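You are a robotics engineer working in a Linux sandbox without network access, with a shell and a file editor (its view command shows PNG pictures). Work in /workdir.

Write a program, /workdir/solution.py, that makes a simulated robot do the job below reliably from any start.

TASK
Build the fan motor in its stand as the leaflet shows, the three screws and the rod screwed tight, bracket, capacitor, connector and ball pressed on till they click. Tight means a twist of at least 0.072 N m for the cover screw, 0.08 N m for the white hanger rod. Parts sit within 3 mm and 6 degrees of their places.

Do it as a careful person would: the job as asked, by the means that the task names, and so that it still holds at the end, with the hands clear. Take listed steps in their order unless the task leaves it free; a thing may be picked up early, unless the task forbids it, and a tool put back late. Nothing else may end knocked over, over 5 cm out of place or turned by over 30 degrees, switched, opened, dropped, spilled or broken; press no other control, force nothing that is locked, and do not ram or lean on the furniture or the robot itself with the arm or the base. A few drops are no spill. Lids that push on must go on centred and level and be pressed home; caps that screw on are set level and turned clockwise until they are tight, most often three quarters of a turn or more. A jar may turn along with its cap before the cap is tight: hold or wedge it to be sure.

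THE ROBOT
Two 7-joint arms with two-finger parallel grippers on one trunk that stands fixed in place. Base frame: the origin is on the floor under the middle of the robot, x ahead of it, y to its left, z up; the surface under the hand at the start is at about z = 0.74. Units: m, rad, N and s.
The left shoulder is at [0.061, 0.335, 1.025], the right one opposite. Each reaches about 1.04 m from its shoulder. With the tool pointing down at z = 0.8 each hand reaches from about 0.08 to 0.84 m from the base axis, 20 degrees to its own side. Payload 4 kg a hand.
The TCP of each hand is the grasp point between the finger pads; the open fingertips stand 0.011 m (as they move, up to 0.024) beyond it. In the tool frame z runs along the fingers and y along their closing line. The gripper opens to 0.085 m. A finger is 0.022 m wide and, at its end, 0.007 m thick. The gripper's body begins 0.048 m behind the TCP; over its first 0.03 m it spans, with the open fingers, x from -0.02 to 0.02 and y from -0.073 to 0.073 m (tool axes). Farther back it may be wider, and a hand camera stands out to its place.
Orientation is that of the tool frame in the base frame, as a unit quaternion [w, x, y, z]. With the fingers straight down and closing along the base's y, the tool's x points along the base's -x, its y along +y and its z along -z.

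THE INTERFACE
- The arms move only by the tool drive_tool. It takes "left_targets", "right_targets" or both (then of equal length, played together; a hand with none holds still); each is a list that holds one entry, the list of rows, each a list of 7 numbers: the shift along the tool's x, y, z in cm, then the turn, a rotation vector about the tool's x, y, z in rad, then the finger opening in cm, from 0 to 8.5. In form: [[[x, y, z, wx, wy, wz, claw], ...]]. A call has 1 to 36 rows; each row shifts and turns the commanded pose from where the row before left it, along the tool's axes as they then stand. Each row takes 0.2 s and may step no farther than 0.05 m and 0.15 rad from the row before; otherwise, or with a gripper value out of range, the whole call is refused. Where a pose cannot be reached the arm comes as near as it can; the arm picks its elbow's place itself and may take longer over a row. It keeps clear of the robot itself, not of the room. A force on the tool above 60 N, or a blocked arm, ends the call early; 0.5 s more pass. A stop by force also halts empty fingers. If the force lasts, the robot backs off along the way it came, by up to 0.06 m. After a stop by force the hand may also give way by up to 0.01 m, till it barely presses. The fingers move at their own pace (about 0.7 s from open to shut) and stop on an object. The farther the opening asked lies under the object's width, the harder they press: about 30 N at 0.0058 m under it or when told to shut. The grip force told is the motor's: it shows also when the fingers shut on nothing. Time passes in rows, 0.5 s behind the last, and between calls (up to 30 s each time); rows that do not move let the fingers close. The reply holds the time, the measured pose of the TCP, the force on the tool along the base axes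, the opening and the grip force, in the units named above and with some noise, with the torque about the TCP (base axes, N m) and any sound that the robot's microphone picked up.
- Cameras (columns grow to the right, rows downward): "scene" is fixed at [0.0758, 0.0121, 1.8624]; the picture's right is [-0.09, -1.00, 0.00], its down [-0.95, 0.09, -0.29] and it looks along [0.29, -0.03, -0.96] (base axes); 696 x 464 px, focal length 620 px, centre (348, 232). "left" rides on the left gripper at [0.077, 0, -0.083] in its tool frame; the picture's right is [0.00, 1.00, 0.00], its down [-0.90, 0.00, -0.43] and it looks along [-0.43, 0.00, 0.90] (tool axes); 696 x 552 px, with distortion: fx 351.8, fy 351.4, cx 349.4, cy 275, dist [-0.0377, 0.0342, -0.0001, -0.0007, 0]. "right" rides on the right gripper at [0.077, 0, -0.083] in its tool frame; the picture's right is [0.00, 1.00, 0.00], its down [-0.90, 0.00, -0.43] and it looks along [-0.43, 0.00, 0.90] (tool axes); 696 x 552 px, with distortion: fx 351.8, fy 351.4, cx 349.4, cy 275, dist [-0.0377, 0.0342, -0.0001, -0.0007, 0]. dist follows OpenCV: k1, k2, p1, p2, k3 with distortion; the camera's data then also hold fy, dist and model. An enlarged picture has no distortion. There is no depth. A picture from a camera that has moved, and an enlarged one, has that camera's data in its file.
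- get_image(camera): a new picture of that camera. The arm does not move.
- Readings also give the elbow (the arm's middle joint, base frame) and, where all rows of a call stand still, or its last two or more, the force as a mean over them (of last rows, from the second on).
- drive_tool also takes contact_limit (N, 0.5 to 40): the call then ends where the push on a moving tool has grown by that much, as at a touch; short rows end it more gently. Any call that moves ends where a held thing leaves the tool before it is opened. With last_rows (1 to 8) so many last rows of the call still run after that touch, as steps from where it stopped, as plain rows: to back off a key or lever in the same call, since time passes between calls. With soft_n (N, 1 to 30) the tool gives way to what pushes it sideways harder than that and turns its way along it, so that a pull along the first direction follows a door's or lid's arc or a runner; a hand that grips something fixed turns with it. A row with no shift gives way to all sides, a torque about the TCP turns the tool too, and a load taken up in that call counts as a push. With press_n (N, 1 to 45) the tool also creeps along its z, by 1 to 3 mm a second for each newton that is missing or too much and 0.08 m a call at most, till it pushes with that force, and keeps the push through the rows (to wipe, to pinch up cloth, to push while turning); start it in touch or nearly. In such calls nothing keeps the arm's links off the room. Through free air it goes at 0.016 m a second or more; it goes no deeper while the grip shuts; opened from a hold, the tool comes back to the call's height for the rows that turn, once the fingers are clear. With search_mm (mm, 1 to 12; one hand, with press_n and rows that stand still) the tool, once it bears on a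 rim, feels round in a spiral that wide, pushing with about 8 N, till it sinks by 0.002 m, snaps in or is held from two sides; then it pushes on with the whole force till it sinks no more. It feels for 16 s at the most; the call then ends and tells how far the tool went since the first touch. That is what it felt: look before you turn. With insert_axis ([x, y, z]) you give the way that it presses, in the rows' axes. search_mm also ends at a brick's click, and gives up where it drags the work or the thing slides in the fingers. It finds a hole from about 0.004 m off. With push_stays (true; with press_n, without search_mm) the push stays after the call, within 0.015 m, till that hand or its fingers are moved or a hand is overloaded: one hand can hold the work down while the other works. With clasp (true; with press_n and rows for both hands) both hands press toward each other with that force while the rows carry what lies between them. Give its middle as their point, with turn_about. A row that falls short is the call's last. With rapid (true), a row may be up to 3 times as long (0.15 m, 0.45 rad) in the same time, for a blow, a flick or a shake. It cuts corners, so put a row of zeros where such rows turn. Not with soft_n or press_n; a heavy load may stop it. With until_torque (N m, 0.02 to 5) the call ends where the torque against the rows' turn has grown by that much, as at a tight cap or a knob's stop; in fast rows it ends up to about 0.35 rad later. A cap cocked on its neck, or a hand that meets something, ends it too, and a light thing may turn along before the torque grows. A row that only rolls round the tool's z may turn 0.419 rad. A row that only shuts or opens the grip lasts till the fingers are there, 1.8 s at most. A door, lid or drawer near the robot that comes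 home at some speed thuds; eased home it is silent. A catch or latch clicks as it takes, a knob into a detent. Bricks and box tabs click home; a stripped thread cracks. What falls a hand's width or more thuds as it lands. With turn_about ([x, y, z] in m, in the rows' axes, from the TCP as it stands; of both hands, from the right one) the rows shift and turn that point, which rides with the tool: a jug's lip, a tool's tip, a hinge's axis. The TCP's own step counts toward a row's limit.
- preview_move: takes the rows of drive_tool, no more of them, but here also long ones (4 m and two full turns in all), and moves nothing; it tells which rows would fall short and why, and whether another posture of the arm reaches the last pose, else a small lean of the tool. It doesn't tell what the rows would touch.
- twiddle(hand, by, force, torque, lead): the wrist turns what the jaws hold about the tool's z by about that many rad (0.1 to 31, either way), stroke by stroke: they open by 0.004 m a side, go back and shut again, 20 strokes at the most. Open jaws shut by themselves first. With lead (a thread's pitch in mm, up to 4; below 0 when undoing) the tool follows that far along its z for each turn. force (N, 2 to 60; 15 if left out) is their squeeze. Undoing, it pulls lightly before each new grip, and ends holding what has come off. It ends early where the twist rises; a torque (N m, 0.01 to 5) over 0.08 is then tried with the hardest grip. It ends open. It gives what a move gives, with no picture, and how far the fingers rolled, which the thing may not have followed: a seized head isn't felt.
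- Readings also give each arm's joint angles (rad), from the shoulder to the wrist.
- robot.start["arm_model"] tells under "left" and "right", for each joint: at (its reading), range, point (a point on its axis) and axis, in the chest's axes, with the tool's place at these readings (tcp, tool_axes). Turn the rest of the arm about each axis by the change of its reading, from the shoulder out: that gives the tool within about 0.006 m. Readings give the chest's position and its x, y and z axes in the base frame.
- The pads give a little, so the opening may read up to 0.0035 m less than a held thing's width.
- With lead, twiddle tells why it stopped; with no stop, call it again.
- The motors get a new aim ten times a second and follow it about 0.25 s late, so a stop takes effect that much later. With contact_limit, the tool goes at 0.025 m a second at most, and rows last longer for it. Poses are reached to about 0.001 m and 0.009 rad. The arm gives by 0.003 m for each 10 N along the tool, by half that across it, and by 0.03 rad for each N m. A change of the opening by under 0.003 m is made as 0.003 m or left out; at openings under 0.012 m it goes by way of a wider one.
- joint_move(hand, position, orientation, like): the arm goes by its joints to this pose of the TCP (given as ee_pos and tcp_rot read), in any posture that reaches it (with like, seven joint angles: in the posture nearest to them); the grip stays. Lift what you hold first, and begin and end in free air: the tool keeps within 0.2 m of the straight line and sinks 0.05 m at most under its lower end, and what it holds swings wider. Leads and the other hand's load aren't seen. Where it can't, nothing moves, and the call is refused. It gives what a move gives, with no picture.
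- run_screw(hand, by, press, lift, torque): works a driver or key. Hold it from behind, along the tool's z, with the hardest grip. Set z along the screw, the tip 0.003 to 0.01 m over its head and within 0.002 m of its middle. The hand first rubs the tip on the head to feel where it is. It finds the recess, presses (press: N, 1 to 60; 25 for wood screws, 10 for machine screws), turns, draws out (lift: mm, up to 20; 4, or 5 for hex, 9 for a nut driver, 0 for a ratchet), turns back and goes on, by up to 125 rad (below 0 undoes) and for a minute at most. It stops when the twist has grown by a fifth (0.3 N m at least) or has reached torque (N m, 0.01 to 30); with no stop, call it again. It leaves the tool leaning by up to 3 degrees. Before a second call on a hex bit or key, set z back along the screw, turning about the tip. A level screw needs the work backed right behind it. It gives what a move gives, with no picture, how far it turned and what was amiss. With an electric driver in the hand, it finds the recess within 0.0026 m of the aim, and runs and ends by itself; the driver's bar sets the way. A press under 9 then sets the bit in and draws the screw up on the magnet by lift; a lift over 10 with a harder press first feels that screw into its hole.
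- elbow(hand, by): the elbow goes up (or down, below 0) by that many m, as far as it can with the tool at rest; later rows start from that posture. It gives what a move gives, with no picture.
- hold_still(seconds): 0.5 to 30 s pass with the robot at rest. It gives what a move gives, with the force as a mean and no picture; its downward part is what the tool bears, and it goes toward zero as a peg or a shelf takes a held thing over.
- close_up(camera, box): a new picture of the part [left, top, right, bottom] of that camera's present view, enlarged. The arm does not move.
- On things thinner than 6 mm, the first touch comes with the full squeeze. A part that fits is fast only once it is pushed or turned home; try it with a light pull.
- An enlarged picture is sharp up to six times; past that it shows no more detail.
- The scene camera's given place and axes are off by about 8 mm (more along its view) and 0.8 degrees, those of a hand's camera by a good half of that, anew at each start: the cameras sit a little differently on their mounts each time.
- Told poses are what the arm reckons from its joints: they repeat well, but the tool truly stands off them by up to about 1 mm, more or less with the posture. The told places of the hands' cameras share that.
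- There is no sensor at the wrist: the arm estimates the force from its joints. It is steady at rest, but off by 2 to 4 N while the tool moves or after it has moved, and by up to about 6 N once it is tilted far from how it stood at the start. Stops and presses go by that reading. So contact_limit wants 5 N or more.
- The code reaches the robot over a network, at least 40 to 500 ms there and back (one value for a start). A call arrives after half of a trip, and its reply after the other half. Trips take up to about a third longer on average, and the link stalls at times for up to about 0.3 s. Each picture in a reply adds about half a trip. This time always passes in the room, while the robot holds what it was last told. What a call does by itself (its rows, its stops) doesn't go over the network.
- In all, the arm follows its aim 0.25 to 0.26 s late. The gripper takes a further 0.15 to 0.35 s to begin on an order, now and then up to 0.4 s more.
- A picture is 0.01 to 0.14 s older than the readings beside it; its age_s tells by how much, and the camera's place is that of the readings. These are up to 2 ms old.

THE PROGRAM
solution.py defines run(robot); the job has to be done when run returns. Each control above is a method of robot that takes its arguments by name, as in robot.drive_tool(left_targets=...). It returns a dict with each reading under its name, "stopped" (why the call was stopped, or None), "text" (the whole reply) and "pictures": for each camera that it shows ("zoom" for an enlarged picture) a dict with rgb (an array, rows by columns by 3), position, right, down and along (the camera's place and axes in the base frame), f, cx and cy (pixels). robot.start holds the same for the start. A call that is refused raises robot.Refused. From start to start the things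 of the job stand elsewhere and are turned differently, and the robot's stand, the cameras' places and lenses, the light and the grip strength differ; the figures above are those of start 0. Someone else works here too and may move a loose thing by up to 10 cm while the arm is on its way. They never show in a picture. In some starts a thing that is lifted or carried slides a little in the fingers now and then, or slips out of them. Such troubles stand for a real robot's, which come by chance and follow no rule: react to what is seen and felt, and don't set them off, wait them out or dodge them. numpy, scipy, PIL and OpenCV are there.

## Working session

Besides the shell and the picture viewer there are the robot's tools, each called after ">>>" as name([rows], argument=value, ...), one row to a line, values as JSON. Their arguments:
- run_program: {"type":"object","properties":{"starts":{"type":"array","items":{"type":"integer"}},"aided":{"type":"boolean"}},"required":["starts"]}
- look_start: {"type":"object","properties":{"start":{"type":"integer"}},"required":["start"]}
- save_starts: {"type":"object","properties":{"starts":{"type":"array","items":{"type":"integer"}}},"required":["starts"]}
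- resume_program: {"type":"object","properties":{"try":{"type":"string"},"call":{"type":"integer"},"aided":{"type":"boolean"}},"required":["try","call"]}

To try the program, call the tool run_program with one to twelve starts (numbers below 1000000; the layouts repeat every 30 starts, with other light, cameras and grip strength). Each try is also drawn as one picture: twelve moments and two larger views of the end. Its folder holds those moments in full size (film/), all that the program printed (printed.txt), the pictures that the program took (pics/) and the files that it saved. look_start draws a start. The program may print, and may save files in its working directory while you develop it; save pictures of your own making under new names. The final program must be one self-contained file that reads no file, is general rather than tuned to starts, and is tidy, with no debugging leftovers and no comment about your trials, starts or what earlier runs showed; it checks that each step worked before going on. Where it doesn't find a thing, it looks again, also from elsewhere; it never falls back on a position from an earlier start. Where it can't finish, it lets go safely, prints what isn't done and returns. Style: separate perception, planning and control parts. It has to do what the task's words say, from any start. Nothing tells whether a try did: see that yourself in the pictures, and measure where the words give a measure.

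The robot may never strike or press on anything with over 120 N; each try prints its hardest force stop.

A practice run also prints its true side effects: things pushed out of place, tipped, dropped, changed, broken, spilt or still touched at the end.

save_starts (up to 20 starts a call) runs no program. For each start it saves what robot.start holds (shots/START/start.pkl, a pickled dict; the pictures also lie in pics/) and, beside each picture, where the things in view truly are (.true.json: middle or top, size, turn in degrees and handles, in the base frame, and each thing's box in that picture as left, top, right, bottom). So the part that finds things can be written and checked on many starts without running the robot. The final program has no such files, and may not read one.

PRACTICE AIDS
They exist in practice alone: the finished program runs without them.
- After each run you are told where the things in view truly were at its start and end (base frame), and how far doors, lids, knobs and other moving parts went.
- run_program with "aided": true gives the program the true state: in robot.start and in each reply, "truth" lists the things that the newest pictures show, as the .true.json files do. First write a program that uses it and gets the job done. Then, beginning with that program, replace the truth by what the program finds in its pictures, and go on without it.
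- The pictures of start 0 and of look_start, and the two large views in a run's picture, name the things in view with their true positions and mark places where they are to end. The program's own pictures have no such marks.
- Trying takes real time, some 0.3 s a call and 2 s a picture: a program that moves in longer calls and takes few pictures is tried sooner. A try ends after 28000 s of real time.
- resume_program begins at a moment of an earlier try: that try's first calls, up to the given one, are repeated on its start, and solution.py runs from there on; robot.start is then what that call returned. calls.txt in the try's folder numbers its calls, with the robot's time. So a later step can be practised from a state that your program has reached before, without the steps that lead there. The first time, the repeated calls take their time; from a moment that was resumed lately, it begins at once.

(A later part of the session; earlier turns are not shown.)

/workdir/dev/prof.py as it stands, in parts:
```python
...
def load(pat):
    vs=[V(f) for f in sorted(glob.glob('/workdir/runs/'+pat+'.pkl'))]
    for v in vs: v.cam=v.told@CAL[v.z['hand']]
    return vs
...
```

```bash
cd /workdir/dev; ls; cat arm2.py; cat mech.py; cat ana0.py; cat kin.py; cat m.py
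```

```text
ana0.py
arm1.py
arm2.py
base0.py
cal0.py
cal1.py
cal2.py
calL.pkl
calR.pkl
kin.py
m.py
mech.py
pre2.py
prof.py
prof2.py
import pickle, time
CAMERA_ON_TOOL = Pose([0.077, 0, -0.083], np.array([[0, 1, 0], [-0.9026, 0, -0.4305], [-0.4305, 0, 0.9026]]).T)
class Arm:
    def __init__(self, robot, hand):
        self.robot, self.hand = robot, hand
        self.side = 1 if hand == 'left' else -1
        self.shoulder = np.array([0.061, 0.335 * self.side, 1.025])
        self.read(robot.start)
        self.claw = self.opening; self.aim=self.pose
    def read(self, reply):
        h = self.hand
        w, x, y, z = reply[h + '_tcp_rot']
        self.pose = Pose(reply[h + '_ee_pos'], Rotation.from_quat([x, y, z, w]).as_matrix())
        self.joints = np.array(reply[h + '_joint angles'])
        self.force = np.array(reply[h + '_force'])
        self.moment = np.array(reply[h + '_moment'])
        self.opening = reply[h + '_opening']
        self.squeeze = reply[h + '_gripper_force']
        self.reply = reply
        return reply
    def split(self, pose):
        lean = swing(-Z, pose.axis)
        return turn_vector(lean), bearing_of((lean.T @ pose.R)[:, 0])
    def path(self, goal, step=0.04, turn_step=0.13):
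        lean0, b0 = self.split(self.aim); lean1, b1 = self.split(goal)
        az0, az1 = bearing_of(self.pose.p - self.shoulder), bearing_of(goal.p - self.shoulder)
        roll = az0 - self.side * self.joints[6]
        b0 = roll + wrap(b0 - roll)
        b1 = az1 + wrap(b1 - az1)
        if abs(wrap(b1-b0))<0.3: b1=b0+wrap(b1-b0)
        pure = np.linalg.norm(lean1-lean0)<0.02 and False
        n = int(max(1, np.ceil(np.linalg.norm(goal.p - self.pose.p) / step), np.ceil((abs(b1 - b0) + np.linalg.norm(lean1 - lean0)) / turn_step)))
        return [Pose(self.aim.p + t * (goal.p - self.aim.p), turn(lean0 + t * (lean1 - lean0)) @ pointing_down(Z, b0 + t * (b1 - b0)).R) for t in np.arange(1, n + 1) / n]
    def drive(self, poses, claw=None, rest=0, **options):
        if claw is not None: self.claw = claw
        rows, last = [], self.aim
        for pose in poses:
            d = last.inv() @ pose
            rows.append([*(d.p * 100), *turn_vector(d.R), self.claw * 100]); last = pose
        rows += [[0] * 6 + [self.claw * 100]] * rest
        for k in range(0, len(rows), 36):
            r = self.read(self.robot.drive_tool(**{self.hand + '_targets': [[[float(min(v,8.5)) for v in row] for row in rows[k:k + 36]]]}, **options))
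            if r['stopped']: break
        self.aim=self.pose if (r['stopped'] or 'press_n' in options) else last
        return r
    def move(self, goal, step=0.04, tol=None, **kw):
        r = self.drive(self.path(goal, step), **kw)
        e = self.pose.p - goal.p
        if (r['stopped'] or np.linalg.norm(e) > 0.002) and 'contact_limit' not in kw: print('MOVE', self.hand, goal.p, e, r['stopped'])
        for k in range(3):
            if tol is None or (np.linalg.norm(self.pose.p - goal.p) < tol and np.linalg.norm(turn_vector(self.pose.R.T@goal.R))<0.005): break
            r = self.drive([Pose(self.aim.p+goal.p-self.pose.p,goal.R)])
        return r
    def grip(self, w, rest=1):
        return self.drive([], claw=w, rest=rest)
    def zoom(self, point, half, name=None):
        cam = self.pose @ CAMERA_ON_TOOL
        q = cam.inv() @ np.array(point)
        x = q[:2] / q[2]; r2 = x @ x
        u, v = np.array([349.4, 275]) + 351.6 * x * (1 - 0.0377 * r2 + 0.0342 * r2 * r2)
        h = min(max(46, half / q[2] * 352), 275); w = h * 696 / 552
        u = np.clip(u, w, 696 - w); v = np.clip(v, h, 552 - h)
        r = self.robot.close_up(camera=self.hand, box=[float(a) for a in (u - w, v - h, u + w, v + h)])
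        z = dict(r['pictures']['zoom']); z['tool'] = (self.pose.p, self.pose.R); z['opening'] = self.opening; z['joints']=self.joints; z['hand']=self.hand
        if name:
            cv2.imwrite(name + '.png', z['rgb'][:, :, ::-1]); pickle.dump(z, open(name + '.pkl', 'wb'))
        return z
    def settle(self,t=0.6):
        return self.read(self.robot.hold_still(seconds=t))
    def elbow_up(self):
        return self.read(self.robot.elbow(hand=self.hand,by=0.3))
    def jump(self,goal):
        az=bearing_of(goal.p-self.shoulder); b=self.split(goal)[1]
        like=[-self.side*az,0.5,0,1.6,0,1.1,-self.side*wrap(b-az)]
        x,y,z,w=Rotation.from_matrix(goal.R).as_quat()
        r=self.read(self.robot.joint_move(hand=self.hand,position=[float(a) for a in goal.p],orientation=[float(a) for a in (w,x,y,z)],like=[float(a) for a in like]))
        self.aim=goal
        print('jump',np.round(like,2),self.joints,self.pose.p-goal.p,r['stopped'],r['clock'])
        return r
np.set_printoptions(precision=4,suppress=True,linewidth=160)
def tipz(w): return np.interp(w/MM,[0,6,14,20,30,40,55,70,85],[24,24.3,24.3,24.1,23.4,22.4,19.9,16.1,11])*MM
def say(tag,a,r=None):
    r=r or a.reply
    print(tag,'t',r['clock'],'p',a.pose.p*1000,'F',a.force,'M',a.moment,'open',a.opening,a.squeeze,'stop',r['stopped'], [l for l in r['text'].split('\n') if 'sound' in l.lower() or 'click' in l.lower()])
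def pick(a,xy,z,w,b,wide=None,high=0.95,sq=6*MM):
    a.claw=wide or w+0.012
    a.move(pointing_down([*xy,high],b)); a.elbow_up()
    a.move(pointing_down([*xy,z+tipz(w)+0.03],b),tol=0.0004)
    a.move(pointing_down([*xy,z+tipz(w)],b),step=0.01,tol=0.0004)
    a.grip(max(0,w-sq),2); say('gripped',a)
    a.move(pointing_down([*xy,z+tipz(w)+0.02],b),step=0.01)
    a.move(pointing_down([*xy,high],b)); a.settle(); say('lifted',a)
def place(a,xy,z,w,b,high=0.95,start=0.012,press=10,search=None,release=True,name='x'):
    a.move(pointing_down([*xy,high],b)); a.elbow_up()
    a.move(pointing_down([*xy,z+tipz(w)+start+0.01],b),tol=0.0003)
    a.move(pointing_down([*xy,z+tipz(w)+start],b),tol=0.0003); a.settle(); say('above',a)
    a.zoom([*xy,z],0.04,name+'_above')
    a.move(pointing_down([*xy,z+tipz(w)-0.003],b),step=0.004,contact_limit=7); say('down (want %.1f)'%((z+tipz(w))*1000),a); print(a.reply['text'][:200])
    a.settle(); say('rest',a)
    if search and a.pose.p[2]>z+tipz(w)+0.002:
        r=a.drive([],rest=3,press_n=press,search_mm=search); say('search',a); print(r['text'][:400])
    a.zoom([*xy,z],0.04,name+'_down')
    if release:
        a.grip(w+0.008,2); a.move(a.pose.shifted(Z*0.02),step=0.01); a.move(pointing_down([*xy,high],b)); a.settle(); a.zoom([*xy,z],0.08,name+'_after')
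AX=[0.467,0.0075]
exec(open('/workdir/src/a_math.py').read())
import pickle,glob
np.set_printoptions(precision=4,suppress=True,linewidth=160)
class V:
    def __init__(s,f):
        z=pickle.load(open(f,'rb')); s.z=z; s.name=f.split('/')[-1][:-4]
        R=np.array([z['right'],z['down'],z['along']]).T
        U,_,W=np.linalg.svd(R); s.told=Pose(z['position'],U@W); s.cam=s.told
        s.f=z['f']; s.c=np.array([z['cx'],z['cy']])-0.5
        s.rgb=z['rgb']
        s.im=cv2.GaussianBlur(np.log(z['rgb'].astype(np.float32)+30),(0,0),0.9)
        s.gx=cv2.Sobel(s.im,cv2.CV_32F,1,0)/8; s.gy=cv2.Sobel(s.im,cv2.CV_32F,0,1)/8
        s.tool=Pose(*z['tool'])
    def proj(s,P,cam=None):
        q=(cam or s.cam).inv()@P
        return q[...,:2]/q[...,2:]*s.f+s.c
    def back(s,uv,z):
        d=s.cam.R@np.array([(uv[0]-s.c[0])/s.f,(uv[1]-s.c[1])/s.f,1]); return s.cam.p+d*(z-s.cam.p[2])/d[2]
def samp(im,uv):
    return cv2.remap(im,uv[...,0].astype(np.float32),uv[...,1].astype(np.float32),cv2.INTER_LINEAR,borderMode=cv2.BORDER_REPLICATE)
def measure(v,uv,n,reach):
    s=np.arange(-int(reach)-2,int(reach)+3)
    pts=uv[:,None]+n[:,None]*s[None,:,None]
    g=np.linalg.norm(samp(v.gx,pts)*n[:,None,:1]+samp(v.gy,pts)*n[:,None,1:],axis=2)
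    pk=(g[:,1:-1]>=g[:,:-2])&(g[:,1:-1]>g[:,2:])
    sc=pk*g[:,1:-1]*np.exp(-(s[1:-1]/reach)**2)
    k=sc.argmax(1)+1; i=np.arange(len(uv))
    a,b,c=g[i,k-1],g[i,k],g[i,k+1]
    off=s[k]+0.5*(a-c)/np.minimum(a-2*b+c,-1e-6)
    h,w=v.im.shape[:2]
    ok=(sc.max(1)>0.02)&(uv[:,0]>3)&(uv[:,0]<w-3)&(uv[:,1]>3)&(uv[:,1]<h-3)
    return off,ok
def circ(r,z,n=72,c=(0,0)):
    a=np.arange(n)*2*np.pi/n
    return np.c_[c[0]+r*np.cos(a),c[1]+r*np.sin(a),np.full(n,z)],np.c_[-np.sin(a),np.cos(a),0*a]
def solve(model,x,views,reaches,sig=None):
    # model(x,v) -> (cam, P, T)
    x=np.array(x,float); x0=x.copy()
    for reach in reaches:
        J=[];r=[];per=[]
        for v in views:
            cam,P,T=model(x,v); uv=v.proj(P,cam); t=unit(v.proj(P+T*1e-4,cam)-uv); n=np.c_[-t[:,1],t[:,0]]
            sc=v.f/np.linalg.norm(P.mean(0)-cam.p)*MM
            off,ok=measure(v,uv,n,max(2,reach*sc))
            Jv=[]
            for k in range(len(x)):
                d=x.copy(); d[k]+=1e-5; c2,P2,_=model(d,v); Jv.append(((v.proj(P2,c2)-uv)*n).sum(1)/1e-5)
            J.append(np.array(Jv).T[ok]/sc); r.append(off[ok]/sc); per.append((v.name,ok.mean(),np.median(abs(off[ok]/sc))))
        J=np.vstack(J); r=np.concatenate(r); dx=np.zeros(len(x))
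        for it in range(6):
            e=r-J@dx; w=1/(1+(e/max(0.08,reach/4))**2)
            A=J.T@(J*w[:,None]); b=J.T@(w*r); 
            lam=np.full(len(x),1e2) if sig is None else 1/np.array(sig)**2
            dx=np.linalg.solve(A+np.diag(lam),b+(0 if sig is None else lam*(x0-x)))
        x+=dx
    return x,per
def draw(v,P,cam=None,im=None,col=(0,0,255)):
    im=np.ascontiguousarray(v.rgb[:,:,::-1]) if im is None else im
    for u in v.proj(P,cam): cv2.circle(im,(int(u[0]*16),int(u[1]*16)),12,col,-1,cv2.LINE_AA,4)
    return im
exec(open('/workdir/dev/ana0.py').read())
AM=pickle.load(open('/workdir/shots/0/start.pkl','rb'))['arm_model']
def fk(hand,q):
    m=AM[hand]; T=Pose([0,0,1.025]); ax=[];pt=[]
    for a,p,u,v in zip(m['at'],m['point'],m['axis'],q):
        p=np.array(p);u=unit(np.array(u)); ax.append(T.R@u); pt.append(T@p)
        R=turn(u*(v-a)); T=T@Pose(p-R@p,R)
    U,_,W=np.linalg.svd(np.array(m['tool_axes']).T)
    return T@Pose(m['tcp'],U@W),np.array(pt),np.array(ax)
def ik(hand,q,goal,n=20):
    q=np.array(q,float)
    for k in range(n):
        T,pt,ax=fk(hand,q); J=np.vstack([np.cross(ax,T.p-pt).T,ax.T])
        e=np.r_[goal.p-T.p,turn_vector(goal.R@T.R.T)]
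        q+=np.linalg.pinv(J)@e
    return q
import sys,cv2,numpy as np
out=sys.argv[1]; ncol=int(sys.argv[2]); fs=sys.argv[3:]
ims=[]
for f in fs:
    im=cv2.imread(f); 
    if im is None: print('missing',f); continue
    cv2.putText(im,f.split('/')[-1],(5,20),0,0.6,(0,0,255),2); ims.append(im)
h=max(i.shape[0] for i in ims); w=max(i.shape[1] for i in ims)
ims=[cv2.copyMakeBorder(i,0,h-i.shape[0],0,w-i.shape[1],0) for i in ims]
while len(ims)%ncol: ims.append(np.zeros_like(ims[0]))
M=np.vstack([np.hstack(ims[i:i+ncol]) for i in range(0,len(ims),ncol)])
if M.shape[1]>1500: s=1500/M.shape[1]; M=cv2.resize(M,None,fx=s,fy=s,interpolation=cv2.INTER_AREA)
cv2.imwrite(out,M)
```

View /workdir/start0/pics/000_scene.png

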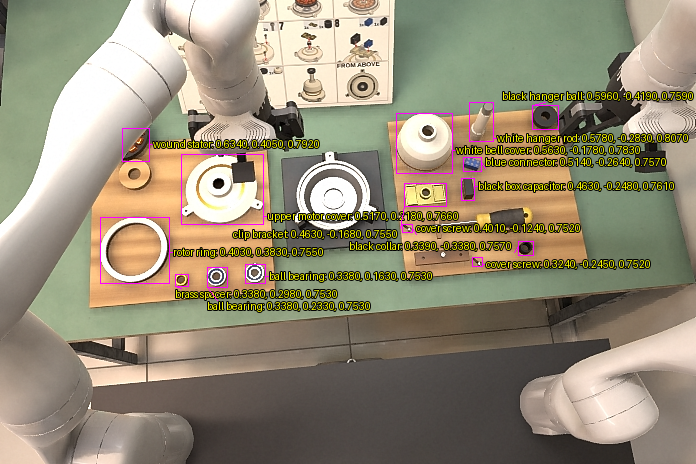

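```bash
cd /workdir; cat tab2.py; ls shots/0 shots/0/pics; python3 -c "
import json
d=json.load(open('shots/0/pics/000_scene.true.json')) if True else 0
print(json.dumps(d)[:3000])"; ls runs/007_start0 runs/008_start0
```

```text
import json,numpy as np,collections
rows=collections.defaultdict(list)
for s in range(30):
    t=json.load(open(f'shots/{s}/pics/000_scene.true.json'))['things']
    b=min([o for o in t if o['name']=='white bell cover'],key=lambda o:o['centre'][1])
    c=[o for o in t if o['name']=='upper motor cover'][0]
    org=np.array(c['centre'][:2])-[0.067,0.218]
    rows['org'].append(f'{s}:({org[0]:.3f},{org[1]:.3f}) n={len(t)}')
    for o in t:
        p=np.array(o['centre'][:2])-org
        rows[o['name']].append(f"{s}:({p[0]*1e3:.0f},{p[1]*1e3:.0f},{o['centre'][2]*1e3:.0f},y{o['yaw']:.0f},t{o['tilt']})")
for k,v in rows.items():
    print(k); print('  ',' '.join(v))
shots/0:
pics
start.pkl

shots/0/pics:
000_left.json
000_left.png
000_left.true.json
000_right.json
000_right.png
000_right.true.json
000_scene.json
000_scene.png
000_scene.true.json
{"time_s": 0.0, "things": [{"name": "ball bearing", "centre": [0.338, 0.163, 0.753], "size": [0.035, 0.035, 0.011], "yaw": -90.0, "tilt": 0, "foot_top_z": [0.748, 0.759], "box": [245, 264, 265, 283]}, {"name": "rotor ring", "centre": [0.403, 0.383, 0.755], "size": [0.124, 0.124, 0.014], "yaw": -90.0, "tilt": 0, "foot_top_z": [0.748, 0.762], "box": [100, 217, 169, 283]}, {"name": "wound stator", "centre": [0.634, 0.405, 0.792], "size": [0.1, 0.1, 0.104], "yaw": 64.0, "tilt": 0, "foot_top_z": [0.74, 0.844], "box": [122, 128, 149, 161]}, {"name": "brass spacer", "centre": [0.338, 0.298, 0.753], "size": [0.022, 0.021, 0.01], "yaw": -90.0, "tilt": 0, "foot_top_z": [0.748, 0.758], "box": [175, 274, 188, 286]}, {"name":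 "ball bearing", "centre": [0.338, 0.233, 0.753], "size": [0.035, 0.035, 0.011], "yaw": -90.0, "tilt": 0, "foot_top_z": [0.748, 0.759], "box": [207, 267, 227, 287]}, {"name": "upper motor cover", "centre": [0.517, 0.218, 0.766], "size": [0.154, 0.154, 0.037], "yaw": -90.0, "tilt": 0, "foot_top_z": [0.748, 0.785], "box": [181, 154, 263, 224]}, {"name": "black collar", "centre": [0.339, -0.338, 0.757], "size": [0.022, 0.021, 0.018], "yaw": 119.0, "tilt": 0, "foot_top_z": [0.748, 0.766], "box": [518, 241, 533, 255]}, {"name": "white bell cover", "centre": [0.563, -0.178, 0.783], "size": [0.11, 0.11, 0.07], "yaw": -90.0, "tilt": 0, "foot_top_z": [0.748, 0.818], "box": [396, 113, 452, 173]}, {"name": "cover screw", "centre": [0.401, -0.124, 0.752], "size": [0.009, 0.009, 0.02], "yaw": 44.0, "tilt": 81, "foot_top_z": [0.745, 0.758], "box": [402, 224, 412, 232]}, {"name": "cover screw", "centre": [0.338, -0.183, 0.758], "size": [0.009, 0.009, 0.02], "yaw": -90.0, "tilt": 0, "foot_top_z": [0.748, 0.768]}, {"name": "cover screw", "centre": [0.324, -0.245, 0.752], "size": [0.009, 0.009, 0.02], "yaw": 39.0, "tilt": 81, "foot_top_z": [0.745, 0.758], "box": [472, 257, 482, 266]}, {"name": "clip bracket", "centre": [0.463, -0.168, 0.755], "size": [0.076, 0.04, 0.014], "yaw": -90.0, "tilt": 0, "foot_top_z": [0.748, 0.762], "box": [404, 183, 446, 206]}, {"name": "black box capacitor", "centre": [0.463, -0.248, 0.761], "size": [0.016, 0.034, 0.026], "yaw": -90.0, "tilt": 0, "foot_top_z": [0.748, 0.774], "box": [461, 178, 474, 200]}, {"name": "blue connector", "centre": [0.514, -0.264, 0.757], "size": [0.016, 0.028, 0.018], "yaw": -25.0, "tilt": 0, "foot_top_z": [0.748, 0.766], "box": [463, 157, 481, 171]}, {"name": "white hanger rod", "centre": [0.578, -0.283, 0.807], "size": [0.028, 0.028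, 0.118], "yaw": -90.0, "tilt": 0, "foot_top_z": [0.748, 0.866], "box": [469, 102, 493, 141]}, {"name": "black hanger ball", "centre": [0.596, -0.419, 0.759], "size": [0.047, 0.047, 0.022], "yaw": -119.0, "tilt": 0, "foot_top_z": [0.748, 0.77], "box": [532, 105, 558, 129]}]}
runs/007_start0:
ball_-135.pkl
ball_-135.png
ball_-45.pkl
ball_-45.png
ball_135.pkl
ball_135.png
ball_45.pkl
ball_45.png
ball_low-90.pkl
ball_low-90.png
ball_top.pkl
ball_top.png
bearing_-135.pkl
bearing_-135.png
bearing_-45.pkl
bearing_-45.png
bearing_135.pkl
bearing_135.png
bearing_45.pkl
bearing_45.png
bearing_low90.pkl
bearing_low90.png
bearing_top.pkl
bearing_top.png
bell_-135.pkl
bell_-135.png
bell_-45.pkl
bell_-45.png
bell_135.pkl
bell_135.png
bell_45.pkl
bell_45.png
bell_low90.pkl
bell_low90.png
bell_top.pkl
bell_top.png
bracket_-135.pkl
bracket_-135.png
bracket_-45.pkl
bracket_-45.png
bracket_135.pkl
bracket_135.png
bracket_45.pkl
bracket_45.png
bracket_low150.pkl
bracket_low150.png
bracket_top.pkl
bracket_top.png
calls.txt
cap_-135.pkl
cap_-135.png
cap_-45.pkl
cap_-45.png
cap_135.pkl
cap_135.png
cap_45.pkl
cap_45.png
cap_low-110.pkl
cap_low-110.png
cap_low110.pkl
cap_low110.png
cap_top.pkl
cap_top.png
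collar_-135.pkl
collar_-135.png
collar_-45.pkl
collar_-45.png
collar_135.pkl
collar_135.png
collar_45.pkl
collar_45.png
collar_low-90.pkl
collar_low-90.png
collar_top.pkl
collar_top.png
conn_-135.pkl
conn_-135.png
conn_-45.pkl
conn_-45.png
conn_135.pkl
conn_135.png
conn_45.pkl
conn_45.png
conn_top.pkl
conn_top.png
driver_-135.pkl
driver_-135.png
driver_-45.pkl
driver_-45.png
driver_135.pkl
driver_135.png
driver_45.pkl
driver_45.png
driver_top.pkl
driver_top.png
film
film.png
fingL_0.pkl
fingL_0.png
fingL_14.pkl
fingL_14.png
fingL_20.pkl
fingL_20.png
fingL_30.pkl
fingL_30.png
fingL_40.pkl
fingL_40.png
fingL_55.pkl
fingL_55.png
fingL_6.pkl
fingL_6.png
fingL_70.pkl
fingL_70.png
fingL_85.pkl
fingL_85.png
fingR_0.pkl
fingR_0.png
fingR_14.pkl
fingR_14.png
fingR_20.pkl
fingR_20.png
fingR_30.pkl
fingR_30.png
fingR_40.pkl
fingR_40.png
fingR_55.pkl
fingR_55.png
fingR_6.pkl
fingR_6.png
fingR_70.pkl
fingR_70.png
fingR_85.pkl
fingR_85.png
pics
printed.txt
ring_-135.pkl
ring_-135.png
ring_-45.pkl
ring_-45.png
ring_135.pkl
ring_135.png
ring_45.pkl
ring_45.png
ring_low90.pkl
ring_low90.png
ring_top.pkl
ring_top.png
rod_-135.pkl
rod_-135.png
rod_-45.pkl
rod_-45.png
rod_135.pkl
rod_135.png
rod_45.pkl
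rod_45.png
rod_low-90.pkl
rod_low-90.png
rod_top.pkl
rod_top.png
screwly_-135.pkl
screwly_-135.png
screwly_-45.pkl
screwly_-45.png
screwly_135.pkl
screwly_135.png
screwly_45.pkl
screwly_45.png
screwly_low-90.pkl
screwly_low-90.png
screwly_top.pkl
screwly_top.png
screwup_-135.pkl
screwup_-135.png
screwup_-45.pkl
screwup_-45.png
screwup_135.pkl
screwup_135.png
screwup_45.pkl
screwup_45.png
screwup_low-90.pkl
screwup_low-90.png
screwup_top.pkl
screwup_top.png
shaft_-90.pkl
shaft_-90.png
shaft_90.pkl
shaft_90.png
shaft_low-90.pkl
shaft_low-90.png
shaft_low90.pkl
shaft_low90.png
shaft_top.pkl
shaft_top.png
solution.py
spacer_-135.pkl
spacer_-135.png
spacer_-45.pkl
spacer_-45.png
spacer_135.pkl
spacer_135.png
spacer_45.pkl
spacer_45.png
spacer_low90.pkl
spacer_low90.png
spacer_top.pkl
spacer_top.png
standL_-135.pkl
standL_-135.png
standL_-45.pkl
standL_-45.png
standL_135.pkl
standL_135.png
standL_45.pkl
standL_45.png
standL_low-150.pkl
standL_low-150.png
standL_low90.pkl
standL_low90.png
standL_top.pkl
standL_top.png
standLh_-135.pkl
standLh_-135.png
standLh_-45.pkl
standLh_-45.png
standLh_135.pkl
standLh_135.png
standLh_45.pkl
standLh_45.png
standLh_top.pkl
standLh_top.png
standR_-135.pkl
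standR_-135.png
standR_-45.pkl
standR_-45.png
standR_135.pkl
standR_135.png
standR_45.pkl
standR_45.png
standR_low-90.pkl
standR_low-90.png
standR_low150.pkl
standR_low150.png
standR_top.pkl
standR_top.png
stator_-135.pkl
stator_-135.png
stator_-45.pkl
stator_-45.png
stator_135.pkl
stator_135.png
stator_45.pkl
stator_45.png
stator_low-90.pkl
stator_low-90.png
stator_low90.pkl
stator_low90.png
stator_top.pkl
stator_top.png
strip_-135.pkl
strip_-135.png
strip_-45.pkl
strip_-45.png
strip_135.pkl
strip_135.png
strip_45.pkl
strip_45.png
strip_top.pkl
strip_top.png
upear_-90.pkl
upear_-90.png
upear_90.pkl
upear_90.png
upear_low-60.pkl
upear_low-60.png
upear_low90.pkl
upear_low90.png
upear_top.pkl
upear_top.png
upper_-135.pkl
upper_-135.png
upper_-45.pkl
upper_-45.png
upper_135.pkl
upper_135.png
upper_45.pkl
upper_45.png
upper_low-90.pkl
upper_low-90.png
upper_low90.pkl
upper_low90.png
upper_top.pkl
upper_top.png

runs/008_start0:
ball_-135.pkl
ball_-135.png
ball_-45.pkl
ball_-45.png
ball_135.pkl
ball_135.png
ball_45.pkl
ball_45.png
ball_low170.pkl
ball_low170.png
ball_top.pkl
ball_top.png
bell_-135.pkl
bell_-135.png
bell_-45.pkl
bell_-45.png
bell_135.pkl
bell_135.png
bell_45.pkl
bell_45.png
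bell_low90.pkl
bell_low90.png
bell_top.pkl
bell_top.png
bracket_-135.pkl
bracket_-135.png
bracket_-45.pkl
bracket_-45.png
bracket_135.pkl
bracket_135.png
bracket_45.pkl
bracket_45.png
bracket_low150.pkl
bracket_low150.png
bracket_top.pkl
bracket_top.png
cal_00.pkl
cal_00.png
cal_01.pkl
cal_01.png
cal_02.pkl
cal_02.png
cal_03.pkl
cal_03.png
cal_04.pkl
cal_04.png
cal_05.pkl
cal_05.png
cal_06.pkl
cal_06.png
cal_07.pkl
cal_07.png
cal_08.pkl
cal_08.png
cal_09.pkl
cal_09.png
cal_10.pkl
cal_10.png
cal_11.pkl
cal_11.png
cal_12.pkl
cal_12.png
cal_13.pkl
cal_13.png
cal_14.pkl
cal_14.png
cal_15.pkl
cal_15.png
cal_16.pkl
cal_16.png
cal_17.pkl
cal_17.png
cal_18.pkl
cal_18.png
cal_19.pkl
cal_19.png
cal_20.pkl
cal_20.png
calls.txt
cap_-135.pkl
cap_-135.png
cap_-45.pkl
cap_-45.png
cap_135.pkl
cap_135.png
cap_45.pkl
cap_45.png
cap_low-110.pkl
cap_low-110.png
cap_low110.pkl
cap_low110.png
cap_top.pkl
cap_top.png
collar_-135.pkl
collar_-135.png
collar_-45.pkl
collar_-45.png
collar_135.pkl
collar_135.png
collar_45.pkl
collar_45.png
collar_low90.pkl
collar_low90.png
collar_top.pkl
collar_top.png
conn_-135.pkl
conn_-135.png
conn_-45.pkl
conn_-45.png
conn_135.pkl
conn_135.png
conn_45.pkl
conn_45.png
conn_top.pkl
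conn_top.png
driver_-135.pkl
driver_-135.png
driver_-45.pkl
driver_-45.png
driver_135.pkl
driver_135.png
driver_45.pkl
driver_45.png
driver_top.pkl
driver_top.png
film
film.png
fingR_0.pkl
fingR_0.png
fingR_14.pkl
fingR_14.png
fingR_20.pkl
fingR_20.png
fingR_30.pkl
fingR_30.png
fingR_40.pkl
fingR_40.png
fingR_55.pkl
fingR_55.png
fingR_6.pkl
fingR_6.png
fingR_70.pkl
fingR_70.png
fingR_85.pkl
fingR_85.png
pics
printed.txt
rod_-135.pkl
rod_-135.png
rod_-45.pkl
rod_-45.png
rod_135.pkl
rod_135.png
rod_45.pkl
rod_45.png
rod_low-90.pkl
rod_low-90.png
rod_top.pkl
rod_top.png
screwly_-135.pkl
screwly_-135.png
screwly_-45.pkl
screwly_-45.png
screwly_135.pkl
screwly_135.png
screwly_45.pkl
screwly_45.png
screwly_low90.pkl
screwly_low90.png
screwly_top.pkl
screwly_top.png
screwup_-135.pkl
screwup_-135.png
screwup_-45.pkl
screwup_-45.png
screwup_135.pkl
screwup_135.png
screwup_45.pkl
screwup_45.png
screwup_low-90.pkl
screwup_low-90.png
screwup_top.pkl
screwup_top.png
solution.py
strip_-135.pkl
strip_-135.png
strip_-45.pkl
strip_-45.png
strip_135.pkl
strip_135.png
strip_45.pkl
strip_45.png
strip_top.pkl
strip_top.png
```

```bash
cd /workdir; python3 tab2.py | head -150
```

```text
org
   0:(0.450,0.000) n=16 1:(0.550,0.150) n=16 2:(0.550,0.100) n=16 3:(0.550,0.000) n=16 4:(0.400,0.000) n=16 5:(0.500,0.050) n=16 6:(0.450,-0.050) n=16 7:(0.450,0.150) n=16 8:(0.400,0.050) n=16 9:(0.400,0.100) n=16 10:(0.550,0.100) n=16 11:(0.550,0.000) n=16 12:(0.500,0.000) n=16 13:(0.550,0.050) n=16 14:(0.500,0.050) n=16 15:(0.550,0.150) n=16 16:(0.450,0.100) n=16 17:(0.600,0.100) n=16 18:(0.500,0.150) n=16 19:(0.550,0.100) n=16 20:(0.500,0.000) n=16 21:(0.550,0.000) n=16 22:(0.550,0.000) n=16 23:(0.450,-0.050) n=16 24:(0.550,0.150) n=16 25:(0.450,0.100) n=16 26:(0.400,0.150) n=16 27:(0.550,0.000) n=16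 28:(0.400,0.100) n=16 29:(0.500,0.000) n=16
ball bearing
   0:(-112,163,753,y-90,t0) 0:(-112,233,753,y-90,t0) 1:(-112,163,753,y-90,t0) 1:(-112,233,753,y-90,t0) 2:(-112,163,753,y-90,t0) 2:(-112,233,753,y-90,t0) 3:(-112,163,753,y-90,t0) 3:(-112,233,753,y-90,t0) 4:(-112,163,753,y-90,t0) 4:(-112,233,753,y-90,t0) 5:(-112,163,753,y-90,t0) 5:(-112,233,753,y-90,t0) 6:(-112,163,753,y-90,t0) 6:(-112,233,753,y-90,t0) 7:(-112,163,753,y-90,t0) 7:(-154,382,751,y124,t21) 8:(-112,163,753,y-90,t0) 8:(-154,419,751,y159,t22) 9:(-112,163,753,y-90,t0) 9:(-112,233,753,y-90,t0) 10:(-112,163,753,y-90,t0) 10:(-112,233,753,y-90,t0) 11:(-112,163,753,y-90,t0) 11:(-154,391,751,y-81,t22) 12:(-112,163,753,y-90,t0) 12:(-112,233,753,y-90,t0) 13:(-112,163,753,y-90,t0) 13:(-162,386,750,y-10,t15) 14:(-112,163,753,y-90,t0) 14:(-2,480,750,y-103,t17) 15:(-112,163,753,y-90,t0) 15:(-112,233,753,y-90,t0) 16:(-156,376,751,y-157,t20) 16:(-112,233,753,y-90,t0) 17:(-112,163,753,y-90,t0) 17:(-112,233,753,y-90,t0) 18:(-112,163,753,y-90,t0) 18:(-112,233,753,y-90,t0) 19:(-112,163,753,y-90,t0) 19:(-112,233,753,y-90,t0) 20:(-112,163,753,y-90,t0) 20:(-112,233,753,y-90,t0) 21:(-112,163,753,y-90,t0) 21:(-112,233,753,y-90,t0) 22:(-112,163,753,y-90,t0) 22:(-141,397,753,y180,t0) 23:(-112,163,753,y-90,t0) 23:(-112,233,753,y-90,t0) 24:(-112,163,753,y-90,t0) 24:(-112,233,753,y-90,t0) 25:(-112,163,753,y-90,t0) 25:(-112,233,753,y-90,t0) 26:(-112,163,753,y-90,t0) 26:(-112,233,753,y-90,t0) 27:(-112,163,753,y-90,t0) 27:(-112,233,753,y-90,t0) 28:(-112,163,753,y-90,t0) 28:(-112,233,753,y-90,t0) 29:(-112,163,753,y-90,t0) 29:(-112,233,753,y-90,t0)
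rotor ring
   0:(-47,383,755,y-90,t0) 1:(-47,383,755,y-90,t0) 2:(-47,383,755,y-90,t0) 3:(-47,383,755,y-90,t0) 4:(-47,383,755,y-90,t0) 5:(-47,383,755,y-90,t0) 6:(-47,383,755,y-90,t0) 7:(-47,383,755,y-90,t0) 8:(-47,383,755,y-90,t0) 9:(-47,383,755,y-90,t0) 10:(-47,383,755,y-90,t0) 11:(-47,383,755,y-90,t0) 12:(-47,383,755,y-90,t0) 13:(-47,383,755,y-90,t0) 14:(-47,383,755,y-90,t0) 15:(-47,383,755,y-90,t0) 16:(-47,383,755,y-90,t0) 17:(-47,383,755,y-90,t0) 18:(-47,383,755,y-90,t0) 19:(-47,383,755,y-90,t0) 20:(-47,383,755,y-90,t0) 21:(-47,383,755,y-90,t0) 22:(-47,383,755,y-90,t0) 23:(-47,383,755,y-90,t0) 24:(-47,383,755,y-90,t0) 25:(-47,383,755,y-90,t0) 26:(-47,383,755,y-90,t0) 27:(-47,383,755,y-90,t0) 28:(-47,383,755,y-90,t0) 29:(-47,383,755,y-90,t0)
wound stator
   0:(184,405,792,y64,t0) 1:(103,383,802,y-90,t0) 2:(183,375,796,y114,t29) 3:(182,406,792,y-111,t0) 4:(217,417,792,y-180,t0) 5:(238,347,792,y-175,t0) 6:(103,383,802,y-90,t0) 7:(187,402,796,y162,t29) 8:(182,413,792,y-88,t0) 9:(103,383,802,y-90,t0) 10:(159,416,800,y-68,t2) 11:(103,383,802,y-90,t0) 12:(172,410,800,y-156,t0) 13:(103,383,802,y-90,t0) 14:(184,408,792,y-57,t0) 15:(171,402,800,y150,t0) 16:(187,417,792,y49,t0) 17:(103,383,802,y-90,t0) 18:(181,393,797,y143,t29) 19:(188,381,796,y95,t29) 20:(103,383,802,y-90,t0) 21:(181,395,792,y-153,t0) 22:(103,383,802,y-90,t0) 23:(184,382,792,y-10,t0) 24:(222,395,792,y-138,t0) 25:(103,383,802,y-90,t0) 26:(186,384,792,y11,t0) 27:(103,383,802,y-90,t0) 28:(103,383,802,y-90,t0) 29:(103,383,802,y-90,t0)
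brass spacer
   0:(-112,298,753,y-90,t0) 1:(-161,363,745,y-25,t0) 2:(-153,371,750,y-136,t33) 3:(-137,401,753,y99,t0) 4:(-112,298,753,y-90,t0) 5:(-112,298,753,y-90,t0) 7:(-112,298,753,y-90,t0) 8:(-112,298,753,y-90,t0) 9:(-112,298,753,y-90,t0) 10:(-112,298,753,y-90,t0) 11:(-112,298,753,y-90,t0) 12:(-72,482,745,y2,t0) 13:(-112,298,753,y-90,t0) 14:(-136,358,753,y119,t0) 15:(-144,381,753,y-153,t0) 16:(-112,298,753,y-90,t0) 17:(86,482,745,y133,t0) 18:(2,481,745,y75,t0) 19:(-154,367,750,y126,t31) 20:(-112,298,753,y-90,t0) 21:(-112,298,753,y-90,t0) 22:(30,482,745,y-93,t0) 23:(-12,474,750,y64,t33) 24:(-112,298,753,y-90,t0) 25:(-157,366,749,y98,t24) 26:(-112,298,753,y-90,t0) 27:(-112,298,753,y-90,t0) 28:(3,474,750,y155,t35) 29:(108,482,745,y1,t0)
upper motor cover
   0:(67,218,766,y-90,t0) 1:(67,218,766,y-90,t0) 2:(67,218,766,y-90,t0) 3:(67,218,766,y-90,t0) 4:(67,218,766,y-90,t0) 5:(67,218,766,y-90,t0) 6:(67,218,766,y-90,t0) 7:(67,218,766,y-90,t0) 8:(67,218,766,y-90,t0) 9:(67,218,766,y-90,t0) 10:(67,218,766,y-90,t0) 11:(67,218,766,y-90,t0) 12:(67,218,766,y-90,t0) 13:(67,218,766,y-90,t0) 14:(67,218,766,y-90,t0) 15:(67,218,766,y-90,t0) 16:(67,218,766,y-90,t0) 17:(67,218,766,y-90,t0) 18:(67,218,766,y-90,t0) 19:(67,218,766,y-90,t0) 20:(67,218,766,y-90,t0) 21:(67,218,766,y-90,t0) 22:(67,218,766,y-90,t0) 23:(67,218,766,y-90,t0) 24:(67,218,766,y-90,t0) 25:(67,218,766,y-90,t0) 26:(67,218,766,y-90,t0) 27:(67,218,766,y-90,t0) 28:(67,218,766,y-90,t0) 29:(67,218,766,y-90,t0)
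black collar
   0:(-111,-338,757,y119,t0) 1:(-129,-335,757,y21,t0) 2:(-137,-173,757,y139,t0) 3:(-112,-283,757,y-90,t0) 4:(-112,-283,757,y-90,t0) 5:(-125,-370,757,y172,t0) 6:(-117,-365,757,y94,t0) 7:(-105,-316,757,y-69,t0) 8:(-103,-348,757,y-35,t0) 9:(-127,-258,757,y-35,t0) 10:(10,-146,757,y-159,t0) 11:(-111,-256,757,y0,t0) 12:(-112,-309,757,y-22,t0) 13:(-108,-306,757,y166,t0) 14:(-131,-119,757,y93,t0) 15:(-112,-283,757,y-90,t0) 16:(-114,-263,757,y-156,t0) 17:(-114,-330,757,y-147,t0) 18:(-121,-360,757,y148,t0) 19:(-74,-387,757,y-3,t0) 20:(-135,-303,757,y-25,t0) 21:(-136,-372,757,y29,t0) 22:(-127,-333,757,y56,t0) 23:(-104,-317,757,y-30,t0) 24:(-99,-335,757,y-89,t0) 25:(-112,-283,757,y-90,t0) 26:(-128,-271,757,y-141,t0) 27:(-101,-348,757,y9,t0) 28:(-107,-313,757,y55,t0) 29:(-112,-283,757,y-90,t0)
white bell cover
   0:(113,-178,783,y-90,t0) 1:(113,-178,783,y-90,t0) 2:(113,-178,783,y-90,t0) 3:(113,-178,783,y-90,t0) 4:(113,-178,783,y-90,t0) 5:(113,-178,783,y-90,t0) 6:(113,-178,783,y-90,t0) 7:(113,-178,783,y-90,t0) 8:(113,-178,783,y-90,t0) 9:(113,-178,783,y-90,t0) 10:(113,-178,783,y-90,t0) 11:(113,-178,783,y-90,t0) 12:(113,-178,783,y-90,t0) 13:(113,-178,783,y-90,t0) 14:(167,-381,783,y71,t0) 15:(113,-178,783,y-90,t0) 16:(113,-178,783,y-90,t0) 17:(113,-178,783,y-90,t0) 18:(113,-178,783,y-90,t0) 19:(113,-178,783,y-90,t0) 20:(113,-178,783,y-90,t0) 21:(113,-178,783,y-90,t0) 22:(113,-178,783,y-90,t0) 23:(113,-178,783,y-90,t0) 24:(113,-178,783,y-90,t0) 25:(113,-178,783,y-90,t0) 26:(113,-178,783,y-90,t0) 27:(113,-178,783,y-90,t0) 28:(113,-178,783,y-90,t0) 29:(113,-178,783,y-90,t0)
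cover screw
   0:(-49,-124,752,y44,t81) 0:(-112,-183,758,y-90,t0) 0:(-126,-245,752,y39,t81) 1:(-92,-321,752,y-155,t81) 1:(-120,-122,751,y-38,t81) 1:(-104,-382,752,y-151,t81) 2:(1,-242,752,y83,t81) 2:(-128,-326,752,y-91,t81) 2:(-107,-299,752,y-3,t81) 3:(-112,-148,758,y-90,t0) 3:(-95,-382,752,y-157,t81) 3:(-112,-218,758,y-90,t0) 4:(-95,-248,752,y66,t81) 4:(-112,-183,758,y-90,t0) 4:(-112,-218,758,y-90,t0) 5:(-112,-148,758,y-90,t0) 5:(-112,-183,758,y-90,t0) 5:(-91,-318,752,y-52,t81) 6:(-112,-148,758,y-90,t0) 6:(-79,-386,752,y-144,t81) 6:(-108,-309,752,y-147,t81) 7:(-112,-148,758,y-90,t0) 7:(25,-244,752,y-177,t81) 8:(-128,-308,752,y138,t81) 8:(-138,-248,752,y125,t81) 9:(-95,-351,752,y-106,t81) 9:(-112,-183,758,y-90,t0) 9:(-116,-375,752,y-167,t81) 10:(-112,-148,758,y-90,t0) 10:(-112,-278,752,y69,t81) 10:(-124,-118,752,y-2,t81) 11:(-112,-148,758,y-90,t0) 11:(-69,-129,751,y65,t81) 11:(-1,-231,751,y55,t81) 12:(-112,-148,758,y-90,t0) 12:(-136,-362,752,y-137,t81) 12:(-95,-254,752,y-57,t81) 13:(-112,-148,758,y-90,t0) 13:(-133,-263,752,y0,t81) 13:(-123,-341,752,y153,t81) 14:(44,-184,751,y-15,t81) 14:(-19,-259,751,y-167,t81) 14:(-11,-162,751,y164,t81) 15:(-112,-148,758,y-90,t0) 15:(-102,-254,752,y-106,t81) 15:(11,-123,752,y61,t81) 16:(-100,-118,752,y166,t81) 17:(-131,-251,752,y-169,t81) 17:(-76,-129,751,y79,t81) 17:(-115,-116,751,y48,t77) 18:(-105,-292,752,y-30,t81) 18:(-123,-315,752,y-13,t81) 18:(-81,-384,752,y-48,t81) 19:(-94,-344,751,y-133,t81) 19:(-119,-341,751,y-121,t81) 19:(-71,-122,751,y151,t81) 20:(-112,-148,758,y-90,t0) 20:(-96,-344,752,y-153,t81) 20:(-91,-302,752,y65,t81) 21:(-117,-333,752,y90,t81) 21:(-112,-183,758,y-90,t0) 21:(-96,-387,752,y-157,t81) 22:(-126,-286,752,y-68,t81) 22:(-102,-286,752,y-79,t81) 22:(29,-259,752,y48,t81) 23:(-62,-130,751,y157,t81) 23:(-95,-117,751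,y120,t78) 24:(-112,-148,758,y-90,t0) 24:(-115,-276,752,y-153,t81) 24:(-112,-218,758,y-90,t0) 25:(-106,-382,752,y-99,t81) 25:(-95,-251,752,y-176,t81) 25:(-112,-218,758,y-90,t0) 26:(-133,-348,752,y34,t81) 26:(-92,-324,752,y70,t81) 26:(-112,-218,758,y-90,t0) 27:(-137,-277,752,y175,t81) 27:(-109,-256,752,y36,t81) 27:(-63,-130,751,y-149,t81) 28:(-69,-127,752,y163,t81) 28:(-89,-262,752,y5,t81) 28:(-112,-218,758,y-90,t0) 29:(-96,-329,752,y179,t81) 29:(-73,-131,751,y-18,t81) 29:(-112,-218,758,y-90,t0)
clip bracket
   0:(13,-168,755,y-90,t0) 1:(13,-168,755,y-90,t0) 2:(13,-168,755,y-90,t0) 3:(7,-184,755,y93,t0) 4:(13,-168,755,y-90,t0) 5:(13,-168,755,y-90,t0) 6:(13,-168,755,y-90,t0) 7:(13,-168,755,y-90,t0) 8:(13,-168,755,y-90,t0) 9:(13,-168,755,y-90,t0) 10:(-137,-341,755,y13,t0) 11:(13,-168,755,y-90,t0) 12:(13,-168,755,y-90,t0) 13:(13,-168,755,y-90,t0) 14:(-106,-332,755,y86,t0) 15:(-127,-348,755,y-137,t0) 16:(13,-168,755,y-90,t0) 17:(13,-168,755,y-90,t0) 18:(13,-168,755,y-90,t0) 19:(13,-168,755,y-90,t0) 20:(13,-168,755,y-90,t0) 21:(13,-168,755,y-90,t0) 22:(13,-168,755,y-90,t0) 23:(13,-168,755,y-90,t0) 24:(13,-168,755,y-90,t0) 25:(13,-168,755,y-90,t0) 26:(13,-168,755,y-90,t0) 27:(13,-168,755,y-90,t0) 28:(13,-168,755,y-90,t0) 29:(13,-168,755,y-90,t0)
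black box capacitor
   0:(13,-248,761,y-90,t0) 1:(13,-248,761,y-90,t0) 2:(-107,-352,756,y84,t90) 3:(-60,-120,756,y88,t90) 4:(2,-257,756,y-118,t90) 5:(13,-248,761,y-90,t0) 6:(-122,-257,756,y4,t90) 7:(-101,-374,756,y-6,t90) 8:(13,-248,761,y-90,t0) 9:(-4,-241,756,y61,t90) 10:(12,-235,756,y99,t90) 11:(-120,-103,753,y90,t67) 12:(25,-244,756,y31,t90) 13:(13,-248,761,y-90,t0) 14:(46,-145,756,y142,t90) 15:(19,-203,756,y-132,t90) 16:(-7,-238,756,y-103,t90) 17:(13,-248,761,y-90,t0) 18:(13,-248,761,y-90,t0) 19:(13,-248,761,y-90,t0) 20:(-102,-248,756,y80,t90) 21:(13,-248,761,y-90,t0) 22:(-107,-252,756,y71,t90) 23:(13,-248,761,y-90,t0) 24:(13,-248,761,y-90,t0) 25:(13,-248,761,y-90,t0) 26:(-78,-386,756,y112,t90) 27:(13,-248,761,y-90,t0) 28:(13,-248,761,y-90,t0) 29:(13,-248,761,y-90,t0)
blue connector
   0:(64,-264,757,y-25,t0) 1:(-47,-401,757,y15,t0) 2:(17,-400,757,y-88,t0) 3:(0,-367,757,y93,t0) 4:(14,-412,757,y113,t0) 5:(28,-354,757,y157,t0) 6:(49,-348,757,y32,t0) 7:(82,-406,757,y29,t0) 8:(64,-279,757,y89,t0) 9:(-45,-399,757,y75,t0) 10:(21,-354,757,y-141,t0) 11:(72,-269,757,y112,t0) 12:(138,-372,757,y-116,t0) 13:(45,-366,757,y-65,t0) 14:(75,-273,757,y104,t0) 15:(54,-287,757,y-122,t0) 16:(133,-385,757,y18,t0) 17:(139,-397,757,y-7,t0) 18:(17,-382,757,y114,t0) 19:(67,-263,757,y50,t0) 20:(152,-356,757,y-5,t0) 21:(29,-359,757,y-54,t0) 22:(95,-388,757,y30,t0) 23:(146,-334,757,y-21,t0) 24:(13,-401,757,y-54,t0) 25:(11,-397,757,y148,t0) 26:(9,-287,757,y-61,t0) 27:(16,-359,757,y80,t0) 28:(17,-412,757,y56,t0) 29:(-36,-393,757,y90,t0)
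white hanger rod
   0:(128,-283,807,y-90,t0) 1:(128,-283,807,y-90,t0) 2:(128,-283,807,y-90,t0) 3:(128,-283,807,y-90,t0) 4:(128,-283,807,y-90,t0) 5:(128,-283,807,y-90,t0) 6:(128,-283,807,y-90,t0) 7:(128,-283,807,y-90,t0) 8:(128,-283,807,y-90,t0) 9:(128,-283,807,y-90,t0) 10:(128,-283,807,y-90,t0) 11:(128,-283,807,y-90,t0) 12:(128,-283,807,y-90,t0) 13:(128,-283,807,y-90,t0) 14:(128,-283,807,y-90,t0) 15:(128,-283,807,y-90,t0) 16:(128,-283,807,y-90,t0) 17:(128,-283,807,y-90,t0) 18:(128,-283,807,y-90,t0) 19:(128,-283,807,y-90,t0) 20:(128,-283,807,y-90,t0) 21:(128,-283,807,y-90,t0) 22:(128,-283,807,y-90,t0) 23:(128,-283,807,y-90,t0) 24:(128,-283,807,y-90,t0) 25:(128,-283,807,y-90,t0) 26:(128,-283,807,y-90,t0) 27:(128,-283,807,y-90,t0) 28:(128,-283,807,y-90,t0) 29:(128,-283,807,y-90,t0)
black hanger ball
   0:(146,-419,759,y-119,t0) 1:(12,-372,759,y50,t0) 2:(89,-387,759,y11,t0) 3:(28,-315,759,y-176,t0) 4:(121,-352,759,y60,t0) 5:(-27,-416,759,y26,t0) 6:(112,-369,759,y-110,t0) 7:(24,-408,759,y-93,t0) 8:(-42,-398,759,y-108,t0) 9:(137,-346,759,y52,t0) 10:(98,-378,759,y-72,t0) 11:(150,-383,759,y-150,t0) 12:(76,-399,759,y-70,t0) 13:(122,-413,759,y139,t0) 14:(30,-380,759,y25,t0) 15:(-7,-407,759,y-44,t0) 16:(58,-340,759,y-8,t0) 17:(100,-338,759,y103,t0) 18:(80,-414,759,y-177,t0) 19:(38,-343,759,y100,t0) 20:(27,-363,759,y105,t0) 21:(-37,-402,759,y-172,t0) 22:(30,-402,759,y83,t0) 23:(64,-389,759,y-17,t0) 24:(107,-336,759,y89,t0) 25:(77,-411,759,y-177,t0) 26:(110,-390,759,y100,t0) 27:(134,-365,759,y-54,t0) 28:(60,-330,759,y141,t0) 29:(123,-411,759,y-89,t0)
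lower motor cover
   6:(27,7,766,y-90,t0) 7:(27,7,766,y-90,t0) 8:(27,7,766,y-90,t0) 23:(27,7,766,y-90,t0)
motor parts board
   16:(13,298,750,y-90,t0)
yellow screwdriver
   16:(-54,-252,768,y90,t2)
```

```bash
cd /workdir/runs/008_start0; python3 ../../dev/m.py /tmp/m1.png 4 ball_top.png bell_top.png bracket_top.png cap_top.png collar_top.png conn_top.png driver_top.png rod_top.png screwly_top.png screwup_top.png strip_top.png cal_00.png; cd ../007_start0; python3 ../../dev/m.py /tmp/m2.png 4 bearing_top.png ring_top.png spacer_top.png stator_top.png upper_top.png standL_top.png stator_45.png stator_low90.png bearing_45.png spacer_45.png upper_45.png fingL_14.png
```

```text
(no output)
```

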